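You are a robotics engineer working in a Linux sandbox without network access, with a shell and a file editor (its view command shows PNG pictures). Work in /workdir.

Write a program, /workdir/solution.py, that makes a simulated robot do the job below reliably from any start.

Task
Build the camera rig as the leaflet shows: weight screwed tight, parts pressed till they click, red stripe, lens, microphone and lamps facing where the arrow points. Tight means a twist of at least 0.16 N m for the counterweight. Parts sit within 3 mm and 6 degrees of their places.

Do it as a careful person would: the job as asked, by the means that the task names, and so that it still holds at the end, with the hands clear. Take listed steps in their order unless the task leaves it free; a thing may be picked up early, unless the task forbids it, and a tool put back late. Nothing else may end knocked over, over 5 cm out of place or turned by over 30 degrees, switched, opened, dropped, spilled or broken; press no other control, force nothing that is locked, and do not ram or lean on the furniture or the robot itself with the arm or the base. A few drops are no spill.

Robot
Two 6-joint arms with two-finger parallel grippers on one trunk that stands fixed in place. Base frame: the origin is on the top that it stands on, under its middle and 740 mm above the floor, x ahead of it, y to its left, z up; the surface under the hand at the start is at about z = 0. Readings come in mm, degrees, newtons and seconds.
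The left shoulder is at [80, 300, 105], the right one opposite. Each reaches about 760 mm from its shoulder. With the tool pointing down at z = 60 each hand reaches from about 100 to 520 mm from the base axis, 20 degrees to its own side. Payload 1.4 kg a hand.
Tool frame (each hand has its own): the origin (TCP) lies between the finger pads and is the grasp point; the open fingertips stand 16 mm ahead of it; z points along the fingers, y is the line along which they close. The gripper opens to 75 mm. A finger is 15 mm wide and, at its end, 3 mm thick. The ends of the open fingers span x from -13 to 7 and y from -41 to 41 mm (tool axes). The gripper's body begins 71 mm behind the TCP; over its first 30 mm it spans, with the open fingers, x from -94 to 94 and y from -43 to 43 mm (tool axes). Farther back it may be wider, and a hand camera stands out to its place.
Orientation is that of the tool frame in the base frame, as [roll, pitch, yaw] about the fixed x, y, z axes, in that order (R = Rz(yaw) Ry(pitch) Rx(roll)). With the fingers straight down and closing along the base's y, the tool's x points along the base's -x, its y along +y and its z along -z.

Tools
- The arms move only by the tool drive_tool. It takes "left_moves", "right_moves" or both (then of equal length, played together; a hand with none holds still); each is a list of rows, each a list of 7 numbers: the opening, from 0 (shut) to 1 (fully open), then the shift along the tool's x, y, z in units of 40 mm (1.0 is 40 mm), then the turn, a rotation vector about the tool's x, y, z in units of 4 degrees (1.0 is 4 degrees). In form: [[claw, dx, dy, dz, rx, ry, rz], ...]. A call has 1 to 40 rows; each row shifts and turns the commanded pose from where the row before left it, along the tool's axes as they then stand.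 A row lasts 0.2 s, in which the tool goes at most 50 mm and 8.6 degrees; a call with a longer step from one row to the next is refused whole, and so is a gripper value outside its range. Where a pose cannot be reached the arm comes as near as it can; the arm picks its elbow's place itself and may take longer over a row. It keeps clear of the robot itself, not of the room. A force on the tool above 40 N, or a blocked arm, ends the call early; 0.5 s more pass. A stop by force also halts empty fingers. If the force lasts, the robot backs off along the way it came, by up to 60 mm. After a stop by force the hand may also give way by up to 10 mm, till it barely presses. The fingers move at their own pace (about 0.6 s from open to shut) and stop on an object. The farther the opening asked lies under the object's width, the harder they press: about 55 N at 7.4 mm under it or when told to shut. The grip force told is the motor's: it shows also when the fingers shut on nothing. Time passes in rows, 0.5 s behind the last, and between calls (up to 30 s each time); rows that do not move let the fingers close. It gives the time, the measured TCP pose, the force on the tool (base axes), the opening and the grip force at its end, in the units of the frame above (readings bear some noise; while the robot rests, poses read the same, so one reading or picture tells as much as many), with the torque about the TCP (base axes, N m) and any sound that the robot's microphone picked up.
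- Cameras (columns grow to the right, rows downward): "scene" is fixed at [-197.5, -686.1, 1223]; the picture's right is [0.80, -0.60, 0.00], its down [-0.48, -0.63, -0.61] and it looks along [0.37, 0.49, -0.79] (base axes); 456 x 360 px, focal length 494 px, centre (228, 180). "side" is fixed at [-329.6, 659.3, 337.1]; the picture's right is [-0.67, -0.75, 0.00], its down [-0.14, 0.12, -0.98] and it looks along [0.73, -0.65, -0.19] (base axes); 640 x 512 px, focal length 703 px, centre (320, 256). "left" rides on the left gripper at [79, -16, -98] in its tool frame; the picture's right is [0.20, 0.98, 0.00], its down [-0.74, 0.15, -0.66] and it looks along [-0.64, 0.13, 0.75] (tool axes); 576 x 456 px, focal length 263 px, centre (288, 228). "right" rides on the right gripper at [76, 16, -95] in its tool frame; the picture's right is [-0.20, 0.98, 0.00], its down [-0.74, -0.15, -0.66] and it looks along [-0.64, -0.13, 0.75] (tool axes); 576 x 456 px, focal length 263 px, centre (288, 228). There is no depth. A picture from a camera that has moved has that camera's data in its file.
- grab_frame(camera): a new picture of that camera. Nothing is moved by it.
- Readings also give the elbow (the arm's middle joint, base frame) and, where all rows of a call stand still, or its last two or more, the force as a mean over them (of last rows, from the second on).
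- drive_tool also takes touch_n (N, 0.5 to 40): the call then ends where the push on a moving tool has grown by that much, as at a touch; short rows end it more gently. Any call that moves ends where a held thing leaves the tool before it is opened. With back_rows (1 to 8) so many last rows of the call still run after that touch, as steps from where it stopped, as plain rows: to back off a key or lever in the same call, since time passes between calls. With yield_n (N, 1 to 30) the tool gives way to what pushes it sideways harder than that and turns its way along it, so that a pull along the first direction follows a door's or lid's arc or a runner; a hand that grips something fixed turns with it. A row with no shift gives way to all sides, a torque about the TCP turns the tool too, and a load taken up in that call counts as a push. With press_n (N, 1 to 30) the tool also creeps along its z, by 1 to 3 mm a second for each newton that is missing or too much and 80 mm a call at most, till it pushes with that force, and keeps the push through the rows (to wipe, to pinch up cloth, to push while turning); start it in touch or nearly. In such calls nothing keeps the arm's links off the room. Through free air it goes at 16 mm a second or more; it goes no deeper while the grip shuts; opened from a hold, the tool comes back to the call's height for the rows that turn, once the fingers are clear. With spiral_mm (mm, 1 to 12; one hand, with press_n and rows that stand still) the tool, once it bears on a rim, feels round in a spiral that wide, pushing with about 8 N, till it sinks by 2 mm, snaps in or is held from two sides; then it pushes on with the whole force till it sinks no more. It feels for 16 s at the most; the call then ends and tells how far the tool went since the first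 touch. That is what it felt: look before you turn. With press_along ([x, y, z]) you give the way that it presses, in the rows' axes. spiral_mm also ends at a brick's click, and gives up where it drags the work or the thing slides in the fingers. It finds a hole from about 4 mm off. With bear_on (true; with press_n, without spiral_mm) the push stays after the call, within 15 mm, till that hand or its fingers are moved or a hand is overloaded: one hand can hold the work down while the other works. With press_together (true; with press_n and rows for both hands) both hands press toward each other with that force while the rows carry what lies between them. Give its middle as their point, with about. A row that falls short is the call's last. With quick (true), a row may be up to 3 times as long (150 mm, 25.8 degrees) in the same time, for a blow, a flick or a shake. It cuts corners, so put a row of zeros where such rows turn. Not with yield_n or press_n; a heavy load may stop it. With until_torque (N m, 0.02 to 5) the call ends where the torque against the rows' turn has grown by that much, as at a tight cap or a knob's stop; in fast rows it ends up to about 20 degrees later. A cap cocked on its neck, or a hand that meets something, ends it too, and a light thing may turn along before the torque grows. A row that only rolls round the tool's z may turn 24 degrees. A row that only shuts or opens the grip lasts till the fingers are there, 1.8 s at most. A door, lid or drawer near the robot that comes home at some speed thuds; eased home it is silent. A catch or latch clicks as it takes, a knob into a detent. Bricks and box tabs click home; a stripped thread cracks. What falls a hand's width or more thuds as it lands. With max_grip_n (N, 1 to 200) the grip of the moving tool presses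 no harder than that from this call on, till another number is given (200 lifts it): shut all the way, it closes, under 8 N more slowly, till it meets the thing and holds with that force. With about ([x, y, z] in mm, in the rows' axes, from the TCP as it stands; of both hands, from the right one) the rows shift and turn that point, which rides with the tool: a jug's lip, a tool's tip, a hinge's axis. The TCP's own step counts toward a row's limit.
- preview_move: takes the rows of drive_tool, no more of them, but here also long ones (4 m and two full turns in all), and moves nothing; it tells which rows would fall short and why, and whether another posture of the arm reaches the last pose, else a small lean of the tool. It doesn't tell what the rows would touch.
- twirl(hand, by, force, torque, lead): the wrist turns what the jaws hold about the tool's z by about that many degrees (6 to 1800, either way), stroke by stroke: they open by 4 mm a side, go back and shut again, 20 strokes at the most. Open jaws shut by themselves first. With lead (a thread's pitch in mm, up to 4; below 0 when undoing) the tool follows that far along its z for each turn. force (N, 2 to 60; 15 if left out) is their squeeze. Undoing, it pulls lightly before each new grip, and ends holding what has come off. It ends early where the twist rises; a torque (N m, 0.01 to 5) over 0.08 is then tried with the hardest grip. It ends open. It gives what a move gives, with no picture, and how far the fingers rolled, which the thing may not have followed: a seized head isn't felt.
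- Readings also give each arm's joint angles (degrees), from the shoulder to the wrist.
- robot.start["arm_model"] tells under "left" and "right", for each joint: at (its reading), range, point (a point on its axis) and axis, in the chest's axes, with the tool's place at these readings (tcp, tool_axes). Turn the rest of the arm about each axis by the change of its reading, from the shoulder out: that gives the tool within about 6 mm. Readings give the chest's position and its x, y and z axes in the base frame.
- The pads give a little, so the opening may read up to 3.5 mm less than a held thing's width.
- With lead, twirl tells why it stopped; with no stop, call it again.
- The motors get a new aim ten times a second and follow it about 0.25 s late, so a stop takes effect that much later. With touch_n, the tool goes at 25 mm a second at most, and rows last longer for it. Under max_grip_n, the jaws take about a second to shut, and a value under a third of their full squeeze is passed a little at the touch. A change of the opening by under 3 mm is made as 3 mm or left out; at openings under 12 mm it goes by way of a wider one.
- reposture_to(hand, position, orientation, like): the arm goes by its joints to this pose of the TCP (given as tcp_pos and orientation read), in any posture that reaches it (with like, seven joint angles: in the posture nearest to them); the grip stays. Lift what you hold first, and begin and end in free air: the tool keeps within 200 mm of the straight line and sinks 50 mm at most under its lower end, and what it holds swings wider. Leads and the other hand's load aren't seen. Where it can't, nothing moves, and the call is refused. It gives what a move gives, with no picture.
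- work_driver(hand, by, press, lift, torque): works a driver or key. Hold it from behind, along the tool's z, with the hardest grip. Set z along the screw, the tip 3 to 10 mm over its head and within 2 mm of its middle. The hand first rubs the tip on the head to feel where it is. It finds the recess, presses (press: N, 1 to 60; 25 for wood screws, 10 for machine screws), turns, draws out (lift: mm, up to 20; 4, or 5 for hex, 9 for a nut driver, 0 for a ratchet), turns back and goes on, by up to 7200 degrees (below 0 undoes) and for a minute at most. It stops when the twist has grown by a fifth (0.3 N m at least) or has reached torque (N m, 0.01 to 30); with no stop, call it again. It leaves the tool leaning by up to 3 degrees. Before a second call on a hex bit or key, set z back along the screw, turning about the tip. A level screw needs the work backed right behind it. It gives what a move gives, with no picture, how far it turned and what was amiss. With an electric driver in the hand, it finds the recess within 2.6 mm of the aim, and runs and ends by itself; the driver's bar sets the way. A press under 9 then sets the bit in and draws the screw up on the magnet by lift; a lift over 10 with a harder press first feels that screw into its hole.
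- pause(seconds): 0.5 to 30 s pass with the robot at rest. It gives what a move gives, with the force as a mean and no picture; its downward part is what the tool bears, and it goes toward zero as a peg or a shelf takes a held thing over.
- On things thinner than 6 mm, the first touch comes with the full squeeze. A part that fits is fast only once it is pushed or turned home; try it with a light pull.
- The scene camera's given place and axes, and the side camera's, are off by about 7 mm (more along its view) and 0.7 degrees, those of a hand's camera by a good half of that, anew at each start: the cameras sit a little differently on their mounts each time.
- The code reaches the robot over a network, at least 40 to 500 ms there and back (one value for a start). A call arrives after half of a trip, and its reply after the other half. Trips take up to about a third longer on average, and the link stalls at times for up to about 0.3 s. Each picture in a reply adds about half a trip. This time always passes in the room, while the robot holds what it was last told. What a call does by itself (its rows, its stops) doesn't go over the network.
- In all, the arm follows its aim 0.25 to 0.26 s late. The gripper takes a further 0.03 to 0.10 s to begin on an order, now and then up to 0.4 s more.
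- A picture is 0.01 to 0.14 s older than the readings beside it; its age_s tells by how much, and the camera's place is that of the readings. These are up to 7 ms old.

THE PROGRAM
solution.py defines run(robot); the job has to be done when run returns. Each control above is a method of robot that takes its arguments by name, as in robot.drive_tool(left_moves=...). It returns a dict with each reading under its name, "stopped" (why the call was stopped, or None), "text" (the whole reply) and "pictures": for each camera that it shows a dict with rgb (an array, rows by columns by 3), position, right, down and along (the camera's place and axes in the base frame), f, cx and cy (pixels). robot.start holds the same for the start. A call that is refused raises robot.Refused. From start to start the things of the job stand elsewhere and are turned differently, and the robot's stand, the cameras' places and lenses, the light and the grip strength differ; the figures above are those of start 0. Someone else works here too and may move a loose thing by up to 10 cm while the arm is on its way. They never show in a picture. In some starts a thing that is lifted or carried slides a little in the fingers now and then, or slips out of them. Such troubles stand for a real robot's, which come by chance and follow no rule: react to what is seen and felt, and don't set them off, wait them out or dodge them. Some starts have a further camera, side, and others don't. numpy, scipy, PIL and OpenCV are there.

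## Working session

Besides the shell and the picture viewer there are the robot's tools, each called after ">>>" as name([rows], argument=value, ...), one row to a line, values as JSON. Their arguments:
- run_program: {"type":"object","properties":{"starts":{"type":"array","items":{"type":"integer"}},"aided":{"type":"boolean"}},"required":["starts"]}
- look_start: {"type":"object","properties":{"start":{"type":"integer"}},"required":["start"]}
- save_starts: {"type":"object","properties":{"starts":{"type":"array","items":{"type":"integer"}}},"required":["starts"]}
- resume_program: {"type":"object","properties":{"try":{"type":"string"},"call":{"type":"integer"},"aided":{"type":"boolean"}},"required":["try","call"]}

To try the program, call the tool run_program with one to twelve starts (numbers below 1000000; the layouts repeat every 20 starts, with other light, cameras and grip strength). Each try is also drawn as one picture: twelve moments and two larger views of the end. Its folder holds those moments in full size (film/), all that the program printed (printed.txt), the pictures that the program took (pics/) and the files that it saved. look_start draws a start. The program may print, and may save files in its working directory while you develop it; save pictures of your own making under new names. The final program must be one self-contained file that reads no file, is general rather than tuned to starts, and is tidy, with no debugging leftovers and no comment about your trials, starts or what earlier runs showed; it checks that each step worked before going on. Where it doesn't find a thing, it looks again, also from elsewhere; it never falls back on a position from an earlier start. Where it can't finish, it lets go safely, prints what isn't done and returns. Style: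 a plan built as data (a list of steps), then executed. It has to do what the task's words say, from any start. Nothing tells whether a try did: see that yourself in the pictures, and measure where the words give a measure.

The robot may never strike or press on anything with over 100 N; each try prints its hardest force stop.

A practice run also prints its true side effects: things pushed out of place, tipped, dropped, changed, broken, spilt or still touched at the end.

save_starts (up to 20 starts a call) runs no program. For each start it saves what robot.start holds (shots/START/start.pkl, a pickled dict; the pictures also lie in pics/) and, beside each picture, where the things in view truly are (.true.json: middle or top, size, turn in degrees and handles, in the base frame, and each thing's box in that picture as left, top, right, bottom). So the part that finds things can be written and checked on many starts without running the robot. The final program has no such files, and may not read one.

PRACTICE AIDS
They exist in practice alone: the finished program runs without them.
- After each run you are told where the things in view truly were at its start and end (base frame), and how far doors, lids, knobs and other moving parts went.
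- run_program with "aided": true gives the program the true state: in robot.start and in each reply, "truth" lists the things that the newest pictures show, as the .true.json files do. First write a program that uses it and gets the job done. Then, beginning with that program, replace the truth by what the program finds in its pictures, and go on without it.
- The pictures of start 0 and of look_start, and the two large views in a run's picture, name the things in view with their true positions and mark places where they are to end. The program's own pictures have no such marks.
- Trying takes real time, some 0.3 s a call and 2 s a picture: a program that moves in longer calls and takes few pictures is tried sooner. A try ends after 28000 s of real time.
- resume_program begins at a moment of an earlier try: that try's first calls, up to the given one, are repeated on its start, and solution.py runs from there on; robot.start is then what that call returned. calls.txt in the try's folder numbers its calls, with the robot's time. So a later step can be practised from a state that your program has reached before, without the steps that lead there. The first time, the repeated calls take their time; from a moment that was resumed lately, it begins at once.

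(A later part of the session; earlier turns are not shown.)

```bash
cd /workdir; cat src/d_vision.py src/e_arm.py src/f_world.py
```

```text
# ---------------------------------------------------------------- edges in pictures


def ramp(value, zero, one):
    """Runs from -1 through 0 at zero to +1 at one."""
    return np.clip((value - zero) / (one - zero), -1, 1)


def likeness(image):
    """For each stuff and pixel, from -25 (unlike) up: how much the pixel speaks for that stuff."""
    pixels = image[::4, ::4].reshape(-1, 3)
    pale = pixels[pixels[:, 2] >= np.percentile(pixels[:, 2], 88)]
    r, g, b = np.moveaxis(image / np.median(pale, 0).astype(np.float32), 2, 0)
    high, low = np.maximum(np.maximum(r, g), b), np.minimum(np.minimum(r, g), b)
    hue = (high - low) / (high + 0.1)
    grey = ramp(hue, 0.24, 0.16)
    dark = np.minimum(ramp(high, 0.47, 0.32), np.maximum(grey, ramp(high, 0.25, 0.15)))
    red = np.minimum(ramp((r - g) / (r + 0.1), 0.18, 0.33), ramp((g - b) / (r + 0.1), 0.16, 0.1))
    warmth, yellow = (r - b) / (r + 0.1), ramp((g - b) / (r + 0.1), 0.08, 0.14)
    orange = np.minimum(ramp(warmth, 0.41, 0.48), yellow)
    brown = np.minimum(np.minimum(ramp(warmth, 0.32, 0.38), ramp(warmth, 0.6, 0.5)), yellow)
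    white = np.minimum(ramp(high, 0.62, 0.75), ramp(hue, 0.17, 0.11))
    maps = {'white': white, 'black': dark, 'mirror': 0.3 * dark, 'red': 4 * cv2.dilate(np.maximum(red, -0.3), np.ones((3, 3))),
            'blue': ramp((b - r) / (b + 0.1), 0.15, 0.3), 'orange': orange, 'brown': brown,
            'foam': np.minimum(ramp(high, 0.62, 0.52), grey), 'panel': -0.15 - 0.45 * dark,
            'steel': 0.4 * grey - 0.2 * dark - 0.2, 'plastic': ramp(hue, 0.22, 0.15),
            'cloth': np.where((r > g) & (g > b), ramp(hue, 0.44, 0.52), ramp(hue, 0.14, 0.24)), 'print': np.where(high > 0.62, white, 0.3 * grey - 0.3)}
    return np.array([25 * maps.get(name, 0 * r) for name in STUFF]).astype(np.int8)


class View:
    """A picture with the estimated pose of its camera."""

    def __init__(self, picture):
        self.rgb = np.asarray(picture['rgb'], np.uint8)
        self.image = cv2.GaussianBlur(self.rgb.astype(np.float32), (0, 0), 0.7)
        self.f = float(picture['f'])
        self.centre = np.array([picture['cx'], picture['cy']]) - 0.5
        axes = np.array([picture['right'], picture['down'], picture['along']], float).T
        self.T = pose(picture['position'], Rotation.from_matrix(axes).as_matrix())
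        self.blind = np.zeros(self.rgb.shape[:2], bool)
        self.likeness = likeness(self.image)
        self.arm = self.reading = self.opening = self.robot = None

    def hide(self, pieces, balls, margin):
        """Marks as blind what convex pieces and balls cover, both given in the camera's frame."""
        h, w = self.blind.shape
        rays = unit(self.rays(np.mgrid[1.5:w:4, 1.5:h:4].T))
        along = rays @ balls[:, :3].T
        covered = (along > 0) & ((balls[:, :3] ** 2).sum(1) - along ** 2 < (balls[:, 3] + 6) ** 2)
        mask = cv2.resize(covered.any(2).astype(np.uint8), (w, h), interpolation=cv2.INTER_NEAREST)
        for piece in pieces:
            cv2.fillConvexPoly(mask, cv2.convexHull(self.project(piece).round().astype(np.int32)), 1)
        self.blind = cv2.dilate(mask, cv2.getStructuringElement(cv2.MORPH_ELLIPSE, (2 * margin + 1,) * 2)) > 0

    def project(self, points):
        """Pixels of points given in the camera's frame."""
        return points[..., :2] / np.maximum(points[..., 2:], 1e-3) * self.f + self.centre

    def rays(self, pixels):
        return np.concatenate([(pixels - self.centre) / self.f, np.ones_like(pixels[..., :1])], -1)

    def sees(self, pixels, margin=3):
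        h, w = self.blind.shape
        x, y = pixels[..., 0], pixels[..., 1]
        inside = (x > margin) & (x < w - 1 - margin) & (y > margin) & (y < h - 1 - margin)
        return inside & ~self.blind[np.clip(y, 0, h - 1).astype(int), np.clip(x, 0, w - 1).astype(int)]

    def sample(self, pixels, image=None):
        grid = pixels.astype(np.float32).reshape(len(pixels), -1, 2)
        values = cv2.remap(self.image if image is None else image, grid, None, cv2.INTER_LINEAR,
                           borderMode=cv2.BORDER_REPLICATE)
        return values.reshape(*pixels.shape[:-1], -1)


def cast(rays, scene, skip=None):
    """Depth and stuff first met by each ray; scene lists (shape, pose in the camera's frame).

    skip is (index in scene, solid for each ray): the solid that this ray passes through."""
    depth, stuff = np.full(len(rays), np.inf), np.zeros(len(rays), int)
    directions = unit(rays)
    for k, (shape, T) in enumerate(scene):
        middle = apply(T, shape.middle)
        along = directions @ middle
        near = np.flatnonzero((middle @ middle - along ** 2 < shape.radius ** 2) & (along > -shape.radius))
        if not len(near):
            continue
        t = shape.entries(inv(T)[:3, 3], rays[near] @ T[:3, :3])
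        if skip and skip[0] == k:
            own = np.flatnonzero(skip[1][near] >= 0)
            t[own, skip[1][near][own]] = np.inf
        first, t = t.argmin(1), t.min(1)
        closer = t < depth[near]
        depth[near[closer]], stuff[near[closer]] = t[closer], shape.stuff[first[closer]]
    return depth, stuff


class Outline:
    """The edge points of one shape that a view should show, with the stuff on both sides."""

    def __init__(self, view, scene, k, creases=False, most=400):
        shape, T = scene[k]
        sight = shape.points - inv(T)[:3, 3]
        left, right = (shape.left * sight).sum(1) < 0, (shape.right * sight).sum(1) < 0
        rim = left != right
        index = np.flatnonzero(rim | (creases & left & right & shape.sharp))
        pixels = view.project(apply(T, shape.points[index]))
        index = index[view.sees(pixels) & (apply(T, shape.points[index])[:, 2] > 20)]
        stride = int(np.ceil(max(len(index), 1) / most))
        index = index[::stride]
        rim, outward = rim[index], unit(shape.left[index] + shape.right[index])
        across = unit(cross(shape.tangents[index], sight[index]))
        across *= np.where((across * outward).sum(1) < 0, -1, 1)[:, None]
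        points = shape.points[index] + shape.rounding[index, None] * np.where(rim[:, None], across, outward)
        seen = apply(T, points)
        pixels = view.project(seen)
        normals = unit((across @ T[:3, :3].T)[:, :2])
        length = np.linalg.norm(view.project(seen + shape.tangents[index] @ T[:3, :3].T) - pixels, axis=1)
        n, own = len(index), shape.owner[index]
        rays = view.rays(np.concatenate([pixels, pixels - 1.2 * normals, pixels + 1.5 * normals]))
        depth, stuff = cast(rays, scene, (k, np.r_[own, np.full(n, -1), np.where(rim, own, -1)]))
        depth, stuff = depth.reshape(3, n) - seen[:, 2], stuff.reshape(3, n)
        keep = (depth[0] > -0.7) & (depth[2] > -5) & view.sees(pixels)
        keep &= (stuff[1] == shape.stuff[own]) | (depth[1] > 5)
        self.index, self.points, self.pixels = index[keep], points[keep], pixels[keep]
        self.normals, self.inner, self.outer = normals[keep], shape.stuff[own][keep], stuff[2][keep]
        self.weight = np.minimum(length * shape.length[index] * stride / 3, 1.5)[keep]
        self.contrast = PALETTE[self.outer] - PALETTE[self.inner]
        self.faint = np.linalg.norm(self.contrast, axis=1) < 30
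        self.weight *= np.where(self.faint, 0.25, 1)

    def match(self, view, reach):
        """Finds the likely edges within reach (pixels) along each point's normal."""
        steps = np.arange(-reach - 2, reach + 2.01, 0.5)
        line = self.pixels[:, None] + steps[None, :, None] * self.normals[:, None]
        along = self.normals[:, None, ::-1] * [1, -1]
        colours = sum(view.sample(line + s * along) for s in (-1, 0, 1)) / 3
        slope = colours[:, 2:] - colours[:, :-2]
        size = np.maximum(np.linalg.norm(self.contrast, axis=1), 30)[:, None]
        rise = (slope * self.contrast[:, None]).sum(2) / size
        either = self.faint | (self.inner == STUFF['steel']) | (self.outer == STUFF['steel'])
        rise = np.where(self.faint[:, None], np.abs(slope.sum(2)) / 1.7, rise)
        full = np.where(either, 0.08, 0.13)[:, None] * size + 4
        tint = self.contrast - self.contrast.mean(1, keepdims=True)
        tinted = np.linalg.norm(tint, axis=1) > 0.6 * np.maximum(size[:, 0], 70)
        rise[tinted], full[tinted] = (slope * unit(tint)[:, None]).sum(2)[tinted], 7
        before, peak, after = rise[:, :-2], rise[:, 1:-1], rise[:, 2:]
        crest = (peak > before) & (peak >= after) & (peak > 0.25 * full + 1) & view.sees(line[:, 2:-2], 1)
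        quality = np.where(crest, np.minimum(peak / full, 1) * (0.4 + 0.6 * peak / (rise.max(1)[:, None] + 1e-3)), 0)
        place = steps[2:-2] + 0.25 * (before - after) / np.minimum(before - 2 * peak + after, -1e-6)
        best = np.argsort(-quality, 1)[:, :4]
        self.quality = np.take_along_axis(quality, best, 1)
        self.offsets = np.where(self.quality > 0, np.take_along_axis(place, best, 1), 0)

    def slopes(self, view, T):
        """How far each point moves along its normal (pixels) for a step of the shape at pose T."""
        seen = apply(T, self.points)
        z = seen[:, 2:]
        pull = np.c_[self.normals, -(self.normals * seen[:, :2] / z).sum(1)] * view.f / z @ T[:3, :3]
        return np.c_[pull, cross(self.points, pull)]

    def doubt(self, view, T, cov):
        """The outline's standard deviation in pixels, given that of the pose."""
        J = self.slopes(view, T)
        return float(np.sqrt(np.average(((J @ cov) * J).sum(1), weights=self.weight)))

    def residuals(self, view, T, blur):
        """Each point's distance from its edge (pixels), and how far that edge is believed."""
        moved = ((view.project(apply(T, self.points)) - self.pixels) * self.normals).sum(1)
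        errors = self.offsets - moved[:, None]
        belief = self.quality / (1 + (errors / blur) ** 2 / 3) ** 3
        total = belief.sum(1)
        return (belief * errors).sum(1) / (total + 1e-9), np.minimum(total, 1)

    def evidence(self, view, T, blur, radius):
        """Information matrix and pull on the pose. However many edges, they only tell so much."""
        residual, belief = self.residuals(view, T, blur)
        J, weight = self.slopes(view, T), self.weight * belief / blur ** 2
        H, g = J.T @ (J * weight[:, None]), J.T @ (weight * residual)
        floor = 0.3 * (blur / 0.7) ** 1.5 * max(1, norm(T[:3, 3]) / 300)
        damping = np.linalg.inv(np.eye(6) + H * np.repeat([floor, floor / radius], 3) ** 2)
        return damping @ H, damping @ g

    def support(self, view, T):
        """The length of outline that should show clearly, and the share of it that does."""
        weight = self.weight * np.where(self.faint, 0.1, 1)
        belief = self.residuals(view, T, 1.6)[1]
        return float(weight.sum()), float(weight @ np.minimum(2 * belief, 1) / weight.sum())


# ---------------------------------------------------------------- the arms

JOINT_PLACES = np.array([(0, 0, 0), (20, 0, 0), (0, 0, 264.1), (0, 0, 252.2), (0, 0, 74.0), (0, 0, 0)])
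JOINT_AXES = (2, 1, 1, 1, 0, 2)
JOINT_RANGES = np.array([(-110, 110), (-60, 116), (18, 159), (-72, 100), (-80, 80), (-116, 116)], float)
JOINT_STIFFNESS = np.array([300, 380, 330, 29, 20, 12], float)
WRIST_TO_TCP = np.array([44.0, 0, 166.3])
LINK_MASSES = ((1, 1.4, (0, 0, 132)), (2, 1.0, (0, 0, 126)), (3, 0.45, (-40, 0, 74)),
               (4, 0.4, (0, 0, 35)), (5, 0.7, (9, 0, 86)))
FULL_OPENING = 75.0
# A finger's cross-sections: z, lowest x, highest x, thickness.
FINGER = np.array([(15.5, -4, 7.5, 3), (0, -16, 9, 6), (-20, -33, 10, 12), (-38, -47, 11, 17), (-62, -64, 11, 23)])


def link_frames(q):
    """The frames of the six links and of the tool at joint angles q, from the shoulder's base."""
    angles = np.radians(q)
    frames = np.empty(angles.shape[:-1] + (7, 4, 4))
    T = np.eye(4)
    for j, axis in enumerate(JOINT_AXES):
        step = np.tile(pose(JOINT_PLACES[j]), angles.shape[:-1] + (1, 1))
        a, b = (axis + 1) % 3, (axis + 2) % 3
        step[..., a, a] = step[..., b, b] = np.cos(angles[..., j])
        step[..., b, a] = np.sin(angles[..., j])
        step[..., a, b] = -step[..., b, a]
        frames[..., j, :, :] = T = T @ step
    frames[..., 6, :, :] = T @ pose(WRIST_TO_TCP)
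    return frames


def solve_joints(T):
    """Joint angles for tool poses T. Out of reach, the elbow comes out straight."""
    shoulder, upper, fore, link = np.linalg.norm(JOINT_PLACES[1:5], axis=1)
    wrist = T[..., :3, 3] - T[..., :3, :3] @ WRIST_TO_TCP
    heading = np.arctan2(wrist[..., 1], wrist[..., 0])
    outward = np.stack([np.cos(heading), np.sin(heading), 0 * heading], -1)
    x, z = T[..., :3, 0], T[..., :3, 2]
    pitch = np.arctan2((z * outward).sum(-1), z[..., 2]) % (2 * np.pi)
    side = np.arcsin(np.clip((z * cross(outward, EZ)).sum(-1), -1, 1))
    hinge = np.cos(pitch)[..., None] * outward - np.sin(pitch)[..., None] * EZ
    roll = np.arctan2((x * cross(z, hinge)).sum(-1), (x * hinge).sum(-1))
    r = (wrist * outward).sum(-1) - shoulder - link * np.sin(pitch)
    h = wrist[..., 2] - link * np.cos(pitch)
    elbow = np.arccos(np.clip((r * r + h * h - upper ** 2 - fore ** 2) / (2 * upper * fore), -1, 1))
    lean = np.arctan2(r, h) - np.arctan2(fore * np.sin(elbow), upper + fore * np.cos(elbow))
    return np.degrees(np.stack([heading, lean, elbow, pitch - lean - elbow, side, roll], -1))


def gravity_torques(frames):
    torques = np.zeros(frames.shape[:-3] + (6,))
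    for link, mass, place in LINK_MASSES:
        middle = frames[..., link, :3, :] @ np.r_[place, 1]
        for j in range(link + 1):
            moment = cross(middle - frames[..., j, :3, 3], -9.81e-3 * mass * EZ)
            torques[..., j] += (moment * frames[..., j, :3, JOINT_AXES[j]]).sum(-1)
    return torques


def finger_outlines(opening):
    """Corners of convex pieces that cover the fingers and their slide, in the tool's frame."""
    pieces = [box((-92, 8), max(opening + 46, 70), (-72, -61), 'hand').corners,
              box((-92, 10), 90, (-110, -72), 'hand').corners]
    for side in (-1, 1):
        rings = [[(x, side * (opening / 2 + y), z) for x in (x0, x1) for y in (0, thick)]
                 for z, x0, x1, thick in FINGER]
        pieces += [np.array(a + b) for a, b in zip(rings, rings[1:])]
    return pieces


def ball_row(start, end, radius, count):
    return np.c_[np.linspace(start, end, count), np.full(count, radius)]


def finger_balls(opening):
    """Balls (x, y, z, radius) that fill both fingers."""
    rows = []
    for z in (14, 9, 3, -4, -12, -21, -32, -44, -56):
        x0, x1, thick = [np.interp(-z, -FINGER[:, 0], column) for column in FINGER.T[1:]]
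        radius = thick / 2
        for side in (-1, 1):
            y = side * (opening / 2 + radius)
            rows.append(ball_row((x0 + radius / 2, y, z), (x1 - radius / 2, y, z), radius,
                                 int((x1 - x0) / (radius + 6)) + 2))
    return np.concatenate(rows)


WRIST_BALLS = ball_row((-44, 0, -105), (-44, 0, -180), 35, 4)
< truncated lines 280-302 >
...te of how its true pose differs from them."""

    # The unknowns: joint offsets, sag and play under gravity, and small steps of
    # the base, of the camera's mount and of the tool (whatever else is left).
    OFFSET, SAG, PLAY, BASE, MOUNT, REST = (slice(6 * i, 6 * i + 6) for i in range(6))
    REST_SPREAD = spread(0.8, 0.2)
    SPREAD = np.r_[(1.5, 1.5, 1.5, 3.5, 3, 3), (0, 0.12, 0.12, 0.4, 0.4, 0.4), (0, 0.2, 0.2, 0.25, 0.25, 0.25),
                   spread(15, 0.5), spread(4, 0.5), REST_SPREAD]

    def __init__(self, name, start):
        self.name = name
        self.side = 1 if name == 'left' else -1
        joints = np.array(start['arm_model'][name]['point']) + start['chest position']
        self.given_base = pose((*joints[0, :2], joints[1, 2]))
        self.errors = np.zeros(len(self.SPREAD))
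        self.slots = self.grip = None
        self.reading = tool_reading(start, name)
        self.claw = self.opening = start[f'{name}_opening']
        self.given_mount = inv(self.reading) @ View(start['pictures'][name]).T

    def correct(self, step):
        self.errors += step

    @property
    def base(self):
        return nudged(self.given_base, self.errors[self.BASE])

    @property
    def mount(self):
        return nudged(self.given_mount, self.errors[self.MOUNT])

    def deflection(self, q):
        torques = gravity_torques(link_frames(q))
        return (self.errors[self.OFFSET] + self.errors[self.SAG] * torques
                + self.errors[self.PLAY] * np.tanh(torques / 0.08))

    def joints(self, reading=None):
        """The true joint angles at a reading of the tool's pose."""
        q = solve_joints(inv(self.given_base) @ (self.reading if reading is None else reading))
        return q + self.deflection(q)

    def place(self, reading=None):
        """The tool's true pose."""
        return nudged(self.tool_at(self.joints(reading)), self.errors[self.REST])

    def tool_at(self, q):
        return self.base @ link_frames(q)[..., 6, :, :]

    def solve(self, T):
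        return solve_joints(inv(self.base) @ T)

    def eased(self, T):
        """The tool poses T, leant outwards about the TCP as far as the wrist needs to reach them."""
        T = T.copy()
        for _ in range(3):
            q = self.solve(T)
            excess = np.clip(q[..., 3] - min(self.errors[self.OFFSET][3], 0) - JOINT_RANGES[3, 1] + 4, 0, 15)
            heading = np.radians(q[..., 0])
            axis = np.stack([np.sin(heading), -np.cos(heading), 0 * heading], -1)
            lean = Rotation.from_rotvec((0.7 * np.radians(excess)[..., None] * axis).reshape(-1, 3))
            T[..., :3, :3] = lean.as_matrix().reshape(T[..., :3, :3].shape) @ T[..., :3, :3]
        return T

    def readings_for(self, T):
        """What the tool's pose reads when it truly is at T."""
        true = self.solve(T @ inv(nudged(np.eye(4), self.errors[self.REST])))
        q = true
        for _ in range(3):
            q = true - self.deflection(q)
        return self.given_base @ link_frames(q)[..., 6, :, :]

    def margin(self, q):
        """Degrees to the nearest joint limit, both as read and as it truly is."""
        offset = self.errors[self.OFFSET]
        low, high = JOINT_RANGES[:, 0] + np.maximum(offset, 0), JOINT_RANGES[:, 1] + np.minimum(offset, 0)
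        return np.minimum(q - low, high - q).min(-1)

    def jacobian(self, size):
        """The tool's step for a step of each unknown."""
        frames = link_frames(self.joints())
        back = inv(frames[6])
        turns = np.radians([adjoint(back @ frames[j])[:, 3 + axis] for j, axis in enumerate(JOINT_AXES)]).T
        torques = gravity_torques(frames)
        J = np.zeros((6, size))
        J[:, self.slots] = np.hstack([turns, turns * torques, turns * np.tanh(torques / 0.08),
                                      adjoint(back), np.zeros((6, 6)), np.eye(6)])
        return J

    def lead(self, force, point):
        """The pose to aim at, so that the soft joints put a force (N) on a point that does not give way."""
        q = solve_joints(inv(self.given_base) @ self.reading)
        frames = self.base @ link_frames(self.joints())
        torques = [cross(point - frames[j, :3, 3], force) @ frames[j, :3, axis] / 1000 for j, axis in enumerate(JOINT_AXES)]
        return self.given_base @ link_frames(q + np.degrees(torques / JOINT_STIFFNESS))[6]

    def link_balls(self, q):
        """Balls that fill the links at joint angles q, in the base frame."""
        frames = self.base @ link_frames(q)
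        return np.concatenate([carried(frames[..., link, :, :], balls) for link, balls in LINK_BALLS], -2)

    def hand_balls(self, opening):
        return hand_balls(opening, self.mount[:3, 3])

    def balls(self):
        """Balls that fill the whole arm as it stands."""
        return np.concatenate([self.link_balls(self.joints()), carried(self.place(), self.hand_balls(self.opening))])


# ---------------------------------------------------------------- where everything is


class Body:
    """One thing. Its pose T is given in its parent's frame: the base, a hand or another body."""

    def __init__(self, name, part):
        self.name, self.part = name, part
        self.T = self.parent = self.slots = None

    @property
    def shape(self):
        return self.part.shape

    @property
    def found(self):
        return self.T is not None and (self.parent.found if isinstance(self.parent, Body) else True)

    @property
    def held(self):
        return isinstance(self.parent, Arm)

    def correct(self, step):
        if self.T is not None:
            self.T = nudged(self.T, step)

    def place(self):
        return self.T if self.parent is None else self.parent.place() @ self.T

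    def middle(self):
        return apply(self.place(), self.shape.middle)

    def jacobian(self, size):
        J = np.zeros((6, size)) if self.parent is None else adjoint(inv(self.T)) @ self.parent.jacobian(size)
        J[:, self.slots] += np.eye(6)
        return J


class World:
    """A joint estimate (a Kalman filter) of the arms' errors and the bodies' poses."""

    def __init__(self, robot):
        self.robot, self.heard = robot, ''
        self.members, self.bodies, self.doubted, self.cov = [], [], {}, np.zeros((0, 0))
        self.arms = [self.add(Arm(name, robot.start), Arm.SPREAD) for name in ('left', 'right')]
        for arm in self.arms:
            J = arm.jacobian(len(self.cov))[:3]
            self.cov = self.posterior(J.T @ J / 3.0 ** 2)

    def add(self, member, deviations):
        size = len(self.cov)
        member.slots = np.arange(size, size + len(deviations))
        self.cov = np.pad(self.cov, (0, len(deviations)))
        self.cov[member.slots, member.slots] = np.square(deviations)
        self.members.append(member)
        return member

    def new_body(self, name, part):
        self.bodies.append(self.add(Body(name, part), np.zeros(6)))
        return self.bodies[-1]

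    def known(self):
        return [body for body in self.bodies if body.found]

    def doubt(self, body):
        """Marks a body as one to be searched for, with where it was last thought to be."""
        self.doubted[body] = body.place() if body.found else None

    def clicked(self):
        return 'snap' in self.heard or 'click' in self.heard

    def other(self, arm):
        return self.arms[1 - self.arms.index(arm)]

    def held_by(self, arm):
        return next((body for body in self.known() if body.parent is arm), None)

    def solids(self, body):
        """The solids of a body and of all that is on it, in its frame."""
        riders = [other for other in self.bodies if other.parent is body]
        return body.shape.solids + [solid.moved(rider.T) for rider in riders for solid in self.solids(rider)]

    def put(self, body, T, deviations, parent=None):
        """Sets a body's pose afresh; the deviations are along and about its parent's axes."""
        body.T, body.parent = T, parent
        self.cov[body.slots], self.cov[:, body.slots] = 0, 0
        self.loosen(body, deviations)

    def rename(self, body, like):
        """Describes a symmetric body by a like pose."""
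        A = adjoint(inv(like))
        body.T = body.T @ like
        self.cov[body.slots] = A @ self.cov[body.slots]
        self.cov[:, body.slots] = self.cov[:, body.slots] @ A.T

    def loosen(self, body, deviations):
        """Allows for a body having moved; in a hand it turns about the pads."""
        frame = pose() if body.held else pose(body.T[:3, 3])
        self.cov[np.ix_(body.slots, body.slots)] += freedom(body.T, frame, deviations)

    def unsettle(self, arm, deviations):
        """Allows for an arm being bent by more than the model tells."""
        rest = arm.slots[Arm.REST]
        self.cov[rest, rest] += np.square(deviations)

    def posterior(self, information):
        cov = np.linalg.solve(np.eye(len(self.cov)) + self.cov @ information, self.cov)
        return (cov + cov.T) / 2

    def read(self, reply):
        self.heard += str(reply.get('heard', ''))
        for arm in self.arms:
            self.stand(arm, tool_reading(reply, arm.name))
            arm.opening = reply[f'{arm.name}_opening']

    def stand(self, arm, reading):
        """Takes the arm to stand at this reading. Its leftover error fades as it moves."""
        distance, angle = gap(arm.reading, reading)
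        keep, rest = np.exp(-distance / 250 - angle / 40 - 0.003), arm.slots[Arm.REST]
        arm.reading = reading
        arm.errors[Arm.REST] *= keep
        self.cov[rest] *= keep
        self.cov[:, rest] *= keep
        self.cov[rest, rest] += (1 - keep ** 2) * Arm.REST_SPREAD ** 2

    def snap(self, arm):
        """A new view from a hand's camera."""
        reply = self.robot.grab_frame(camera=arm.name)
        self.heard += str(reply.get('heard', ''))
        view = View(reply['pictures'][arm.name])
        self.stand(arm, view.T @ inv(arm.given_mount))
        view.arm, view.reading, view.opening = arm, arm.reading, arm.opening
        view.robot = np.concatenate([arm.link_balls(arm.joints())[:-3]] + [a.balls() for a in self.arms if a is not arm])
        self.mount_camera(view)
        return view

    def mount_camera(self, view):
        """Places a view's camera as now estimated, and blinds it where the robot shows."""
        arm = view.arm
        view.T = arm.place(view.reading) @ arm.mount
        doubt = np.sqrt(self.cov.diagonal()[arm.slots[Arm.MOUNT]][:3].max())
        view.hide([apply(inv(arm.mount), piece) for piece in finger_outlines(view.opening)],
                  carried(inv(view.T), view.robot), int(3 + 3 * doubt))

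    def links(self, arm, bodies):
        """Each body's pose in the arm's camera, and its step for a step of each unknown."""
        size, back = len(self.cov), inv(arm.place() @ arm.mount)
        camera = adjoint(inv(arm.mount)) @ arm.jacobian(size)
        camera[:, arm.slots[Arm.MOUNT]] += np.eye(6)
        seen = [back @ body.place() for body in bodies]
        return seen, [body.jacobian(size) - adjoint(inv(T)) @ camera for body, T in zip(bodies, seen)]

    def shift(self, step):
        for member in self.members:
            member.correct(step[member.slots])

    def hints(self, view, bodies):
        """Searches by colour for bodies whose outline is too uncertain to be matched at once.

        Returns a step of the unknowns that fits what it found, and the information to start from."""
        size, known = len(self.cov), self.known()
        information, pull = np.zeros((size, size)), np.zeros(size)
        seen, links = self.links(view.arm, known)
        scene = [(body.shape, T) for body, T in zip(known, seen)]
        for body in bodies:
            k, cov = known.index(body), self.posterior(information)
            outline, doubt = Outline(view, scene, k), links[k] @ cov @ links[k].T
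            if outline.weight.sum() > 10 and outline.doubt(view, seen[k], doubt) > 3:
                others = [(b.part, T) for b, T in zip(known, seen) if b is not body and b.name != 'board']
                expected = nudged(seen[k], links[k] @ cov @ pull)
                found = Silhouettes([view], [np.eye(4)], others).around(body.part, expected, doubt)
                weight = np.diag(spread(2.5, np.degrees(2.5 / body.shape.radius)) ** -2)
                information += links[k].T @ weight @ links[k]
                pull += links[k].T @ weight @ difference(seen[k], found)
        return self.posterior(information) @ pull, information

    def fit(self, view, doubtful=(), ignored=()):
        """Updates the estimate by the edges in a view, unless they disagree with it.

        Returns for each body how much of its outline should show, and what share of that does."""
        arm, bodies, size = view.arm, self.known(), len(self.cov)
        self.stand(arm, view.reading)
        moved, information = self.hints(view, doubtful)
        self.shift(moved)
        shown, fitting = {}, {body: body not in ignored for body in bodies}
        for stage, least_blur in enumerate((1.6, 1.2, 0.9, 0.7, 0.7)):
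            seen, links = self.links(arm, bodies)
            scene = [(body.shape, T) for body, T in zip(bodies, seen)]
            cov, outlines, blurs = self.posterior(information), {}, {}
            for k, body in enumerate(bodies):
                outline = Outline(view, scene, k) if body.part.exact and body not in ignored else None
                if outline and outline.weight.sum() > 2:
                    doubt = outline.doubt(view, seen[k], links[k] @ cov @ links[k].T)
                    blurs[k] = np.clip(1.5 * doubt, least_blur, 6 / (1 + stage))
                    outline.match(view, int(1.5 + 2.6 * blurs[k]))
                    outlines[k] = outline
            for _ in range(3):
                information, pull = np.zeros((size, size)), np.zeros(size)
                for k, outline in outlines.items():
                    if fitting[bodies[k]]:
                        H, g = outline.evidence(view, seen[k], blurs[k], bodies[k].shape.radius)
                        information += links[k].T @ H @ links[k]
                        pull += links[k].T @ g
                step = self.posterior(information) @ (pull + information @ moved) - moved
                self.shift(step)
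                moved += step
                seen = [nudged(T, link @ step) for T, link in zip(seen, links)]
            shown = {bodies[k]: outline.support(view, seen[k]) for k, outline in outlines.items()}
            if stage >= 2:
                fitting.update({body: share > 0.5 for body, (_, share) in shown.items()})
            if stage >= 3 and max(blurs.values(), default=0) < 0.8:
                break
        if sum(length * (share - 0.6) for length, share in shown.values()) > 0:
            self.cov = self.posterior(information)
        else:
            self.shift(-moved)
        view.T = arm.place() @ arm.mount
        return shown
```

```bash
cd /workdir; sed -n 84,112p src/e_arm.py; cat src/g_search.py src/h_planning.py
```

```text
            rows.append(ball_row((x0 + radius / 2, y, z), (x1 - radius / 2, y, z), radius,
                                 int((x1 - x0) / (radius + 6)) + 2))
    return np.concatenate(rows)


WRIST_BALLS = ball_row((-44, 0, -105), (-44, 0, -180), 35, 4)


def hand_balls(opening, camera=np.array([80, 0, -97])):
    """Balls that fill the gripper with its fingers and its camera."""
    edge = max(32, opening / 2 + 10)
    return np.concatenate(
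        [finger_balls(opening), WRIST_BALLS,
         ball_row((-80, 0, -95), (-80, 0, -95), 22, 1), ball_row((-10, 0, -125), camera + (5, 0, -10), 11, 6),
         ball_row(camera + (9, 0, -9), camera + (9, 0, -9), 24, 1)]
        + [ball_row((-82, y, -70), (0, y, -70), 16, 5) for y in np.linspace(-edge, edge, 5)])


LINK_BALLS = ((1, ball_row((0, 0, 110), (0, 0, 264), 46, 4)), (2, ball_row((-45, 0, 10), (0, 0, 252), 40, 7)),
              (3, ball_row((-15, 0, 0), (-58, 0, 74), 42, 3)))


def tool_reading(reply, hand):
    R = Rotation.from_euler('xyz', reply[f'{hand}_orientation'], degrees=True).as_matrix()
    return pose(reply[f'{hand}_tcp_pos'], R)


class Arm:
    """One arm: its readings, and the estimate of how its true pose differs from them."""


# ---------------------------------------------------------------- finding things


class Silhouettes:
    """Scores poses of a part by how well the colours in some views agree with it."""

    def __init__(self, views, cameras, known):
        """cameras are the views' poses. known lists (part, pose) of things that hide or explain pixels."""
        self.views, self.cameras, self.depths, self.unexplained = views, cameras, [], []
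        for view, camera in zip(views, cameras):
            h, w = view.blind.shape
            scene = [(part.shape, inv(camera) @ T) for part, T in known]
            depth, stuff = cast(view.rays(np.mgrid[2.5:w:6, 2.5:h:6].T.reshape(-1, 2)), scene)
            depth += np.where(np.isin(stuff, (STUFF['print'], STUFF['cloth'])), -15, 8)
            depth = cv2.resize(np.float32(depth).reshape(-(-h // 6), -1), (w, h), interpolation=cv2.INTER_NEAREST)
            depth[view.blind] = depth[[0, -1]] = depth[:, [0, -1]] = -np.inf
            mask = np.zeros((h, w), np.uint8)
            for shape, T in (entry for entry, (part, _) in zip(scene, known) if part.exact):
                points = apply(T, shape.rims)
                ahead = points[:, 2] > 15
                pixels = np.clip(view.project(points), -4000, 4000).round().astype(np.int32)
                for k in np.unique(shape.owner[ahead]):
                    cv2.fillConvexPoly(mask, cv2.convexHull(pixels[ahead & (shape.owner == k)]), 1)
            self.depths.append(depth)
            self.unexplained.append(cv2.dilate(mask, np.ones((3, 3), np.uint8)) == 0)

    def lookup(self, k, points, stuff, perfect=False):
        """The likeness of points, given in the frame of view k's camera, to their stuff."""
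        view = self.views[k]
        h, w = view.blind.shape
        scale = np.float32(view.f) / np.maximum(points[..., 2], np.float32(0.01))
        x = np.clip(points[..., 0] * scale + np.float32(view.centre[0] + 0.5), 0, w - 1).astype(np.int32)
        y = np.clip(points[..., 1] * scale + np.float32(view.centre[1] + 0.5), 0, h - 1).astype(np.int32)
        pixel = y * w + x
        value = np.int8(25) if perfect else view.likeness.take(stuff * h * w + pixel)
        return value * ((points[..., 2] < self.depths[k].take(pixel)) & ((value < 0) | self.unexplained[k].take(pixel)))

    def score(self, part, poses, perfect=False):
        """The area that agrees, less what disagrees or spills into the halo; if perfect, all the area in view."""
        skin, total = part.skin, np.zeros(len(poses))
        for k, camera in enumerate(self.cameras):
            T = (inv(camera) @ poses).astype(np.float32)
            middle = T[:, :3, :3] @ part.shape.middle + T[:, :3, 3]
            radius, view = part.shape.radius, self.views[k]
            near = np.flatnonzero((np.abs(middle[:, :2]) - radius < (middle[:, 2:] + radius) * view.centre / view.f).all(1))
            T, middle = T[near], middle[near]
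            facing = (-(middle[:, None] @ T[:, :3, :3])[:, 0] @ DIRECTIONS.T).argmax(1)
            turn, shift = T[:, :3, :3].transpose(0, 2, 1), T[:, None, :3, 3]
            areas = skin.areas[facing]
            gain = (self.lookup(k, skin.points.astype(np.float32) @ turn + shift, skin.stuff, perfect) * areas).sum(1)
            if not perfect:
                gain -= areas.sum(1) * np.maximum(self.lookup(k, skin.halos[facing] @ turn + shift, skin.main), 0).mean(1)
            closeness = (400 / np.maximum(np.linalg.norm(middle, axis=1), 80)) ** 1.5
            total[near] += closeness * gain / 25
        return total

    def around(self, part, T, cov):
        """The best pose near T, drawn with the covariance of a step from it."""
        chance = np.random.default_rng(0)
        values, vectors = np.linalg.eigh(cov)
        root = vectors * np.sqrt(np.maximum(values, 0))
        mean, width = np.zeros(6), 1.5 * np.eye(6)
        for _ in range(9):
            draws = mean + chance.normal(size=(400, 6)) @ width
            steps = draws @ root.T
            scores = self.score(part, T @ stepped(steps))
            scores -= 0.004 * np.abs(scores).max() * (draws ** 2).sum(1)
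            best = draws[np.argsort(-scores)[:40]]
            mean, width = best.mean(0), np.linalg.cholesky(1.3 * np.cov(best.T) + 1e-4 * np.eye(6)).T
        return nudged(T, root @ mean)

    def spots(self, stuff, heights, count, unlikely):
        """Places above the table at which the views agree best with a stuff."""
        grid = np.mgrid[110:690:8, -720:720:8].astype(np.float32).transpose(1, 2, 0)
        votes = np.full(grid.shape[:2], -np.inf)
        for height in heights:
            points = np.concatenate([grid, np.full_like(grid[..., :1], height)], -1)
            layer = sum(self.lookup(k, apply(inv(camera), points), stuff).astype(float)
                        for k, camera in enumerate(self.cameras))
            votes = np.maximum(votes, ndimage.uniform_filter(layer, 2))
        votes[np.hypot(grid[..., 0] - 60, 1.3 * np.maximum(np.abs(grid[..., 1]) - 300, 0)) > 640] = 0
        votes[unlikely(points)] *= 0.1
        spots = []
        while len(spots) < count and votes.max() > 5:
            spots.append(grid[np.unravel_index(votes.argmax(), votes.shape)])
            votes[np.linalg.norm(grid - spots[-1], axis=2) < 22] = 0
        return spots


def stepped(steps):
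    """The poses that these steps lead to."""
    T = np.tile(np.eye(4), (len(steps), 1, 1))
    T[:, :3, :3], T[:, :3, 3] = Rotation.from_rotvec(steps[:, 3:]).as_matrix(), steps[:, :3]
    return T


SIDES_DOWN = [np.eye(3), rot(EX, 90), rot(EX, -90), rot(EY, 90), rot(EY, -90), rot(EX, 180)]


class Finder:
    """Looks for one body in views whose cameras are placed, given the other bodies."""

    def __init__(self, world, views, body):
        self.views, self.body, self.part = views, body, body.part
        self.loose, self.searched = len(self.part.grasps) > 0, []
        self.others = [other for other in world.known() if other is not body]
        self.floors = [other for other in self.others if other.name in ('board', 'foot') and self.part.exact]
        self.floors *= body.name not in ('board', 'foot')
        known = [(b.part, b.place()) for b in self.others if b.name != 'board' or not self.part.exact]
        self.silhouettes = Silhouettes(views, [view.T for view in views], known)

    def rested(self, poses):
        """The poses, raised or lowered until the part lies on the table, the board or the foot."""
        points = carried(poses, self.part.balls)[..., :3]
        floor = np.full(points.shape[:2], BOARD_TOP if self.body.name == 'foot' else 0.0)
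        for other in self.floors:
            _, _, high, rounding = other.part.boxes[0]
            over = (np.abs(apply(inv(other.place()), points)[..., :2]) < high[:2]).all(2)
            floor[over] = np.maximum(floor[over], other.place()[2, 3] + high[2] + rounding)
        poses = poses.copy()
        poses[:, 2, 3] += (floor - points[..., 2]).max(1)
        return poses

    def candidates(self, count):
        """Distinct poses that explain the pictures' colours best."""
        part, chance = self.part, np.random.default_rng(0)
        middle, loose = part.shape.middle, self.loose
        spots = self.silhouettes.spots(part.skin.main, np.linspace(6, BOARD_TOP + 0.8 * part.shape.high[2], 4), 50 if loose else 80,
                                       self.unlikely)
        if not spots:
            return []
        yaws = [rot(EZ, yaw) for yaw in range(0, 360, 20)]
        turns = np.array([yaw @ R for R in SIDES_DOWN[:6 if loose else 1] for yaw in yaws])
        poses = np.tile(np.eye(4), (len(spots) * len(turns), 1, 1))
        poses[:, :3, :3] = np.tile(turns, (len(spots), 1, 1))
        poses[:, :3, 3] = np.repeat(np.pad(spots, ((0, 0), (0, 1))), len(turns), 0) - poses[:, :3, :3] @ middle
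        poses = self.rested(poses)
        scores = self.rate(poses)
        for scale, keep in zip(np.geomspace(1, 0.1, 12), np.geomspace(70, 3 * count, 12).astype(int)):
            chosen = self.distinct(poses, scores, keep)
            poses, scores = poses[chosen], scores[chosen]
            parents = np.repeat(poses, 900 // keep, 0)
            n, mm = len(parents), 8 + 0.1 * part.shape.radius
            steps = scale * chance.normal(size=(n, 6)) * spread((mm, mm, 0), (16, 16, 14))
            steps[:, 3:5] *= loose * (chance.random((n, 1)) < 0.4)
            steps[:, 3:] *= chance.random((n, 1)) < 0.7
            about, moves = parents[:, :3] @ np.r_[middle, 1], stepped(steps)
            moves[:, :3, 3] += about - (moves[:, :3, :3] @ about[:, :, None])[:, :, 0]
            children = self.rested(moves @ parents)
            poses, scores = np.r_[poses, children], np.r_[scores, self.rate(children)]
        return poses[self.distinct(poses, scores, count, 2)]

    def rate(self, poses):
        """The colour score: a little less for poses that lean or lie, much less inside a tub or the leaflet."""
        scores = self.silhouettes.score(self.part, poses)
        lean = np.arccos(np.minimum(np.abs(poses[:, 2, :3]).max(1), 1))
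        doubt = 0.12 * np.minimum(lean, 0.3) + 0.02 * (poses[:, 2, 2] < 0.7)
        return scores - np.abs(scores) * (doubt + 0.8 * self.unlikely(poses[:, :3] @ np.r_[self.part.shape.middle, 1]))

    def unlikely(self, points):
        """Whether points lie in a tub or the leaflet, or where the search has already failed."""
        inside = np.zeros(points.shape[:-1], bool)
        for other in (other for other in self.others if not other.part.exact):
            xy = apply(inv(other.place()), points)[..., :2]
            inside |= ((xy > other.shape.low[:2] + 6) & (xy < other.shape.high[:2] - 6)).all(-1)
        for spot in self.searched:
            inside |= np.linalg.norm((points - spot)[..., :2], axis=-1) < 60
        return inside

    def distinct(self, poses, scores, count, apartness=1):
        """Indices of the best poses, leaving out those close to a better one."""
        shape, chosen, free = self.part.shape, [], scores.copy()
        probes = np.c_[shape.middle + 0.5 * shape.radius * np.r_[np.eye(3), -np.eye(3)], np.ones(6)].T
        marks = (poses @ probes)[:, :3]
        while len(chosen) < count and np.isfinite(free.max()):
            chosen.append(free.argmax())
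            near = np.flatnonzero(np.linalg.norm(marks.mean(2) - marks[chosen[-1]].mean(1), axis=1) < shape.radius)
            like = (poses[chosen[-1]] @ self.part.symmetries @ probes)[:, None, :3]
            apart = np.linalg.norm(marks[near] - like, axis=2).max(2).min(0)
            free[near[apart < apartness * min(0.25 * shape.radius, 20)]] = -np.inf
        return chosen

    def polish(self, T, cov):
        """Fits the pose to the edges in the views. Returns it with its outline's length and the share found."""
        shape, start = self.part.shape, T
        sizes = [view.sees(view.project(apply(inv(view.T) @ T, self.part.skin.points))).mean()
                 / norm(view.T[:3, 3] - apply(T, shape.middle)) for view in self.views]
        views = [self.views[k] for k in np.argsort(sizes)[::-1][:6] if sizes[k] > 0]
        scenes = [[(b.shape, inv(view.T) @ b.place()) for b in self.others] for view in views]
        prior, outlines = np.linalg.inv(cov), []
        for blur in (3, 1.8, 1.1, 0.8):
            outlines = [(view, Outline(view, [(shape, inv(view.T) @ T), *scene], 0, most=200))
                        for view, scene in zip(views, scenes)]
            outlines = [(view, outline) for view, outline in outlines if outline.weight.sum() > 1]
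            for view, outline in outlines:
                outline.match(view, int(1.5 + 2.6 * blur))
            for _ in range(4):
                terms = [outline.evidence(view, inv(view.T) @ T, blur, shape.radius) for view, outline in outlines]
                T = nudged(T, np.linalg.solve(prior + sum(H for H, _ in terms),
                                              prior @ difference(T, start) + sum(g for _, g in terms)))
        shown = np.array([outline.support(view, inv(view.T) @ T) for view, outline in outlines] + [(1e-3, 0)])
        return T, shown[:, 0].sum(), np.average(shown[:, 1], weights=shown[:, 0])

    def agreement(self, T):
        """From -1 to 1: how well the colours agree with a pose."""
        score, most = [self.silhouettes.score(self.part, T[None], perfect)[0] for perfect in (False, True)]
        return score / (most + 0.1 * self.part.skin.areas.sum(1).mean())

    def denies(self, T):
        """Whether the views would show the body at this pose, and do not."""
        score, most = [self.silhouettes.score(self.part, T[None], perfect)[0] for perfect in (False, True)]
        return most > 0.2 * self.part.skin.areas.sum(1).mean() and score < 0.1 * most

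    def near(self, T, cov):
        """The pose that suits the views best, of T and of those that it may have moved to."""
        guesses = [T] + [self.silhouettes.around(self.part, T, scale ** 2 * cov) for scale in (0.4, 1)]
        fits = [self.polish(guess, 0.1 * cov) for guess in guesses]
        merits = [(length * share + 5) / (length + 15) + 0.3 * self.agreement(found) for found, length, share in fits]
        return fits[np.argmax(np.add(merits, (0.06, 0, 0)))][0]

    def fit_on_floor(self, T, cov):
        """Polishes a pose, but does not let it sink into what it lies on."""
        fit = self.polish(T, cov)
        if fit[2] > 0.45 and self.part.stray(T, fit[0]) > 6:
            fit = self.polish(fit[0], cov)
        T = self.rested(fit[0][None])[0]
        if T[2, 3] > fit[0][2, 3] + 2:
            return self.polish(T, freedom(T, pose(apply(T, self.part.shape.middle)), spread((4, 4, 0.01), (0.3, 0.3, 4))))
        return fit

    def merit(self, T, length, share):
        fitting = length > 12 and share > 0.6 and self.agreement(T) > 0.15
        return self.rate(T[None])[0] * share ** 2 if fitting else 0

    def best(self, candidates):
        """The best of the candidates and of their like turned round, and whether it stands flat; or None."""
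        if not self.part.exact:
            return next(((T, True) for T in candidates[:1] if self.agreement(T) > 0.4 and not self.unlikely(apply(T, self.part.shape.middle))), None)
        upright = np.diag(spread((8, 8, 0.01), (0.01, 0.01, 5)) ** 2)
        cov = np.diag(spread(8, 8) ** 2) if self.loose else upright
        fits = [self.fit_on_floor(T, cov) for T in candidates]
        if fits and len(self.part.symmetries) == 1:
            T = max(fits, key=lambda fit: self.merit(*fit))[0]
            fits.append(self.fit_on_floor(T @ turned(pose(), rot(EZ, 180), self.part.shape.middle), cov))
        fit = max(fits, key=lambda fit: self.merit(*fit), default=None)
        if fit is None or self.merit(*fit) <= 0:
            return None
        T = fit[0]
        if self.loose and angle_between(T[:3, 2], EZ) < 12:
            level = turned(T, turn_between(T[:3, 2], EZ), apply(T, self.part.shape.middle))
            flat = self.polish(self.rested(level[None])[0], upright)
            if flat[2] > fit[2] - 0.1 and self.merit(*flat) > 0.6 * self.merit(*fit):
                return flat[0], True
        return T, not self.loose

    def search(self, guesses):
        """The best of the guesses and of the candidates, going on elsewhere while none fits; or None."""
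        for _ in range(3):
            candidates = list(self.candidates(5))
            found = self.best([*guesses, *candidates])
            if found or not candidates:
                return found
            guesses, self.searched = (), self.searched + [apply(T, self.part.shape.middle) for T in candidates[:2]]
        return None


# ---------------------------------------------------------------- planning moves

HOME = np.array([0, -15, 81, 84, 0, 0], float)
BACK_OFF = 55.0
LIFT = 25.0
ENOUGH_ROOM = 25.0


class Setback(Exception):
    """Something went otherwise than planned, and the step is to be taken up afresh."""


class Miss(Setback):
    """A setback that has left everything where it is known to be."""


class Room:
    """What one arm has to keep clear of, as rounded boxes, above the table."""

    def __init__(self, world, arm, without=(), alone=False):
        """alone is for plans that are carried out when the other arm is out of the way."""
        self.arm, self.boxes = arm, []
        for body in world.known():
            if body not in without and body.parent is not arm:
                place = body.place()
                for T, low, high, rounding in body.part.boxes:
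                    self.add(place @ T, low, high, rounding)
        self.add(pose(), (-15, -15, 0), (15, 15, 85), 40)
        self.add(pose(100 * EZ, rot(EY, -22)), (-5, -5, 0), (5, 5, 700), 25)
        for other in world.arms:
            self.add(other.base, (-20, -25, -100), (30, 25, 10), 30)
            if other is not arm and not alone:
                self.add_arm(other, other.joints())

    def add_arm(self, arm, q):
        self.add(arm.tool_at(q), (-80, -45, -190), (90, 45, 0), 25)
        for ball in arm.link_balls(q):
            self.add(pose(), ball[:3], ball[:3], ball[3] + 10)

    def add(self, T, low, high, rounding):
        middle, half = apply(T, np.add(low, high) / 2), np.subtract(high, low) / 2
        reach = np.abs(T[:3, :3]) @ half + rounding + ENOUGH_ROOM
        self.boxes.append([np.float32(v) for v in (middle, T[:3, :3], half, rounding, reach)])

    def clearance(self, balls, table=True):
        """The least distance from each set of balls to anything, up to ENOUGH_ROOM."""
        low, high = (balls[..., :3] - balls[..., 3:]).min(1), (balls[..., :3] + balls[..., 3:]).max(1)
        least = np.minimum(low[:, 2] if table else np.full(len(balls), np.inf), ENOUGH_ROOM)
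        for middle, R, half, rounding, reach in self.boxes:
            near = np.flatnonzero(((low < middle + reach) & (high > middle - reach)).all(1) & (least > -5))
            if len(near):
                out = np.abs((balls[near, :, :3] - middle).reshape(-1, 3) @ R) - half
                deepest = np.minimum(np.maximum(np.maximum(out[:, 0], out[:, 1]), out[:, 2]), 0)
                np.maximum(out, 0, out=out)
                distance = (np.sqrt(np.einsum('ij,ij->i', out, out)) + deepest).reshape(len(near), -1)
                least[near] = np.minimum(least[near], (distance - balls[near, :, 3]).min(1) - rounding)
        return least

    def arm_clearance(self, q, balls):
        """The clearance of the links and of these balls on the tool, at each of the joint angles q."""
        return np.minimum(self.clearance(self.arm.link_balls(q)), self.clearance(carried(self.arm.tool_at(q), balls)))

    def route(self, goal, balls):
        """Joint angles to go through, so that the arm and the balls on its tool stay clear."""
        arm, start = self.arm, self.arm.joints()
        ends = self.arm_clearance(np.array([start, goal]), balls)

        def raised(q, share):
            return q + share * (HOME - q) * [0, 1, 1, 1, 1, 0]

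        def above(q, height):
            higher = arm.solve(shifted(arm.tool_at(q), height * EZ))
            return higher if arm.margin(higher) > 0 else raised(q, height / 200)

        def slack(corners):
            q = np.concatenate([joint_steps(arm, a, b, 14, 5) for a, b in zip(corners, corners[1:])])
            tips = arm.tool_at(np.r_[[start, goal], q])[:, :3, 3]
            away = np.linalg.norm(tips[2:, None] - tips[:2], axis=2)
            needed = np.minimum((np.minimum(0.8 * ends, ends - 1) + 0.15 * away).min(1), ENOUGH_ROOM - 5)
            return (self.arm_clearance(q, balls) - needed).min()

        chance = np.random.default_rng(0)
        options = [[]] + [[raised((start + goal) / 2, share)] for share in (0.3, 0.6)]
        options += [[above(start, height), above(goal, height)] for height in (50, 100)]
        options += [[raised(start, share), raised(goal, share)] for share in (0.3, 0.6, 1)]
        options += [[above(start, 70), raised(start, share), raised(goal, share), above(goal, 70)] for share in (0.7, 1)]
        options += [[raised(q, chance.uniform(0, 1.2)) + chance.normal(0, [12, 8, 8, 12, 15, 25]) for q in (start, goal)]
                    for _ in range(150)]
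        best, most = None, -10
        for vias in options:
            if all(arm.margin(q) > 0 for q in vias):
                room = slack([start, *vias, goal])
                if room > most:
                    best, most = [start, *vias, goal], room
                if room >= 0:
                    break
        if best is None:
            raise Setback(f'no clear way for the {arm.name} arm')
        return best

    def ways_out(self, tools, balls, rises):
        """How an open hand best leaves the tool poses: two poses on its way, and the least room along it.

        It backs off along its fingers or, where rises allows it, goes straight up."""
        arm, poses, rooms = self.arm, [], []
        for way, allowed in ((-tools[:, :3, 2], True), (np.broadcast_to(EZ, (len(tools), 3)), rises)):
            stages = np.array([tools, tools])
            stages[..., :3, 3] += np.array([20, BACK_OFF])[:, None, None] * way
            stages = arm.eased(stages)
            q = arm.solve(stages)
            lean = np.degrees(np.arccos(np.minimum((stages[0, :, :3, 1] * tools[:, :3, 1]).sum(1), 1)))
            room = np.where((arm.margin(q).min(0) > 0) & (lean < 12) & allowed, ENOUGH_ROOM, -np.inf)
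            if rooms:
                room[rooms[0] > 12] = -np.inf
            for stage, allowance in zip(q, (2, 6)):
                live = np.flatnonzero(room > 0)
                room[live] = np.minimum(room[live], self.arm_clearance(stage[live], balls) - allowance - lean[live] / 4)
            poses.append(stages)
            rooms.append(room)
        return np.where((rooms[0] >= rooms[1])[:, None, None], *poses), np.maximum(*rooms)

    def grasp_costs(self, part, places, depth, wanted=True, skew=0):
        """For each place of a part and each grasp: the cost of taking it there, and in which of its like poses.

        depth is how far it has to go straight up. skew is a turn of the tool that the part is left to follow."""
        arm = self.arm
        tools = places[:, None, None] @ part.symmetries[:, None] @ (part.grasps @ pose(R=rot(EX, skew)))
        costs = np.full(tools.shape[:3], np.inf)
        possible = np.broadcast_to(wanted, costs.shape) & (tools[..., 2, 2] < 0.3)
        for grip in dict.fromkeys(part.grips):
            index = np.nonzero(possible & [grip is other for other in part.grips])
            q = arm.solve(np.array([tools[index], pose((depth + 1) * EZ) @ tools[index]]))
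            margin, balls = arm.margin(q).min(0), arm.hand_balls(grip.opening(0))
            room = np.where(margin > 0, ENOUGH_ROOM, 0)
            room[room > 1] = self.arm_clearance(q[0, room > 1], balls)
            if (room > 1).any():
                index, margin, q, room = tuple(i[room > 1] for i in index), margin[room > 1], q[0, room > 1], room[room > 1]
                lifted = arm.solve(arm.eased(pose((depth + LIFT) * EZ) @ tools[index]))
                room = np.min([room, self.ways_out(tools[index], balls, part.rises[index[2]])[1],
                               np.where(arm.margin(lifted) > 0, self.arm_clearance(lifted, balls) - 2, 0)], 0)
                strain = 6 / (margin + 3) + 6 / (np.abs(room) + 2) + 8 / (q[:, 2] + 1) + abs(skew) / 6
                costs[index] = np.where(room > 1, strain, np.inf)
        return costs.min(1), costs.argmin(1)


def joint_steps(arm, start, goal, mm, degrees):
    """Joint angles from start (left out) to goal, in steps of the tool no longer than given."""
    shares = np.linspace(0, 1, 25)
    tools = arm.tool_at(start + shares[:, None] * (goal - start))
    steps = np.array([gap(a, b) for a, b in zip(tools, tools[1:])]) / (mm, degrees)
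    effort = np.r_[0, np.cumsum(steps.max(1) + 1e-6)]
    marks = np.linspace(0, effort[-1], int(np.ceil(effort[-1])) + 1)[1:]
    return start + np.interp(marks, effort, shares)[:, None] * (goal - start)
```

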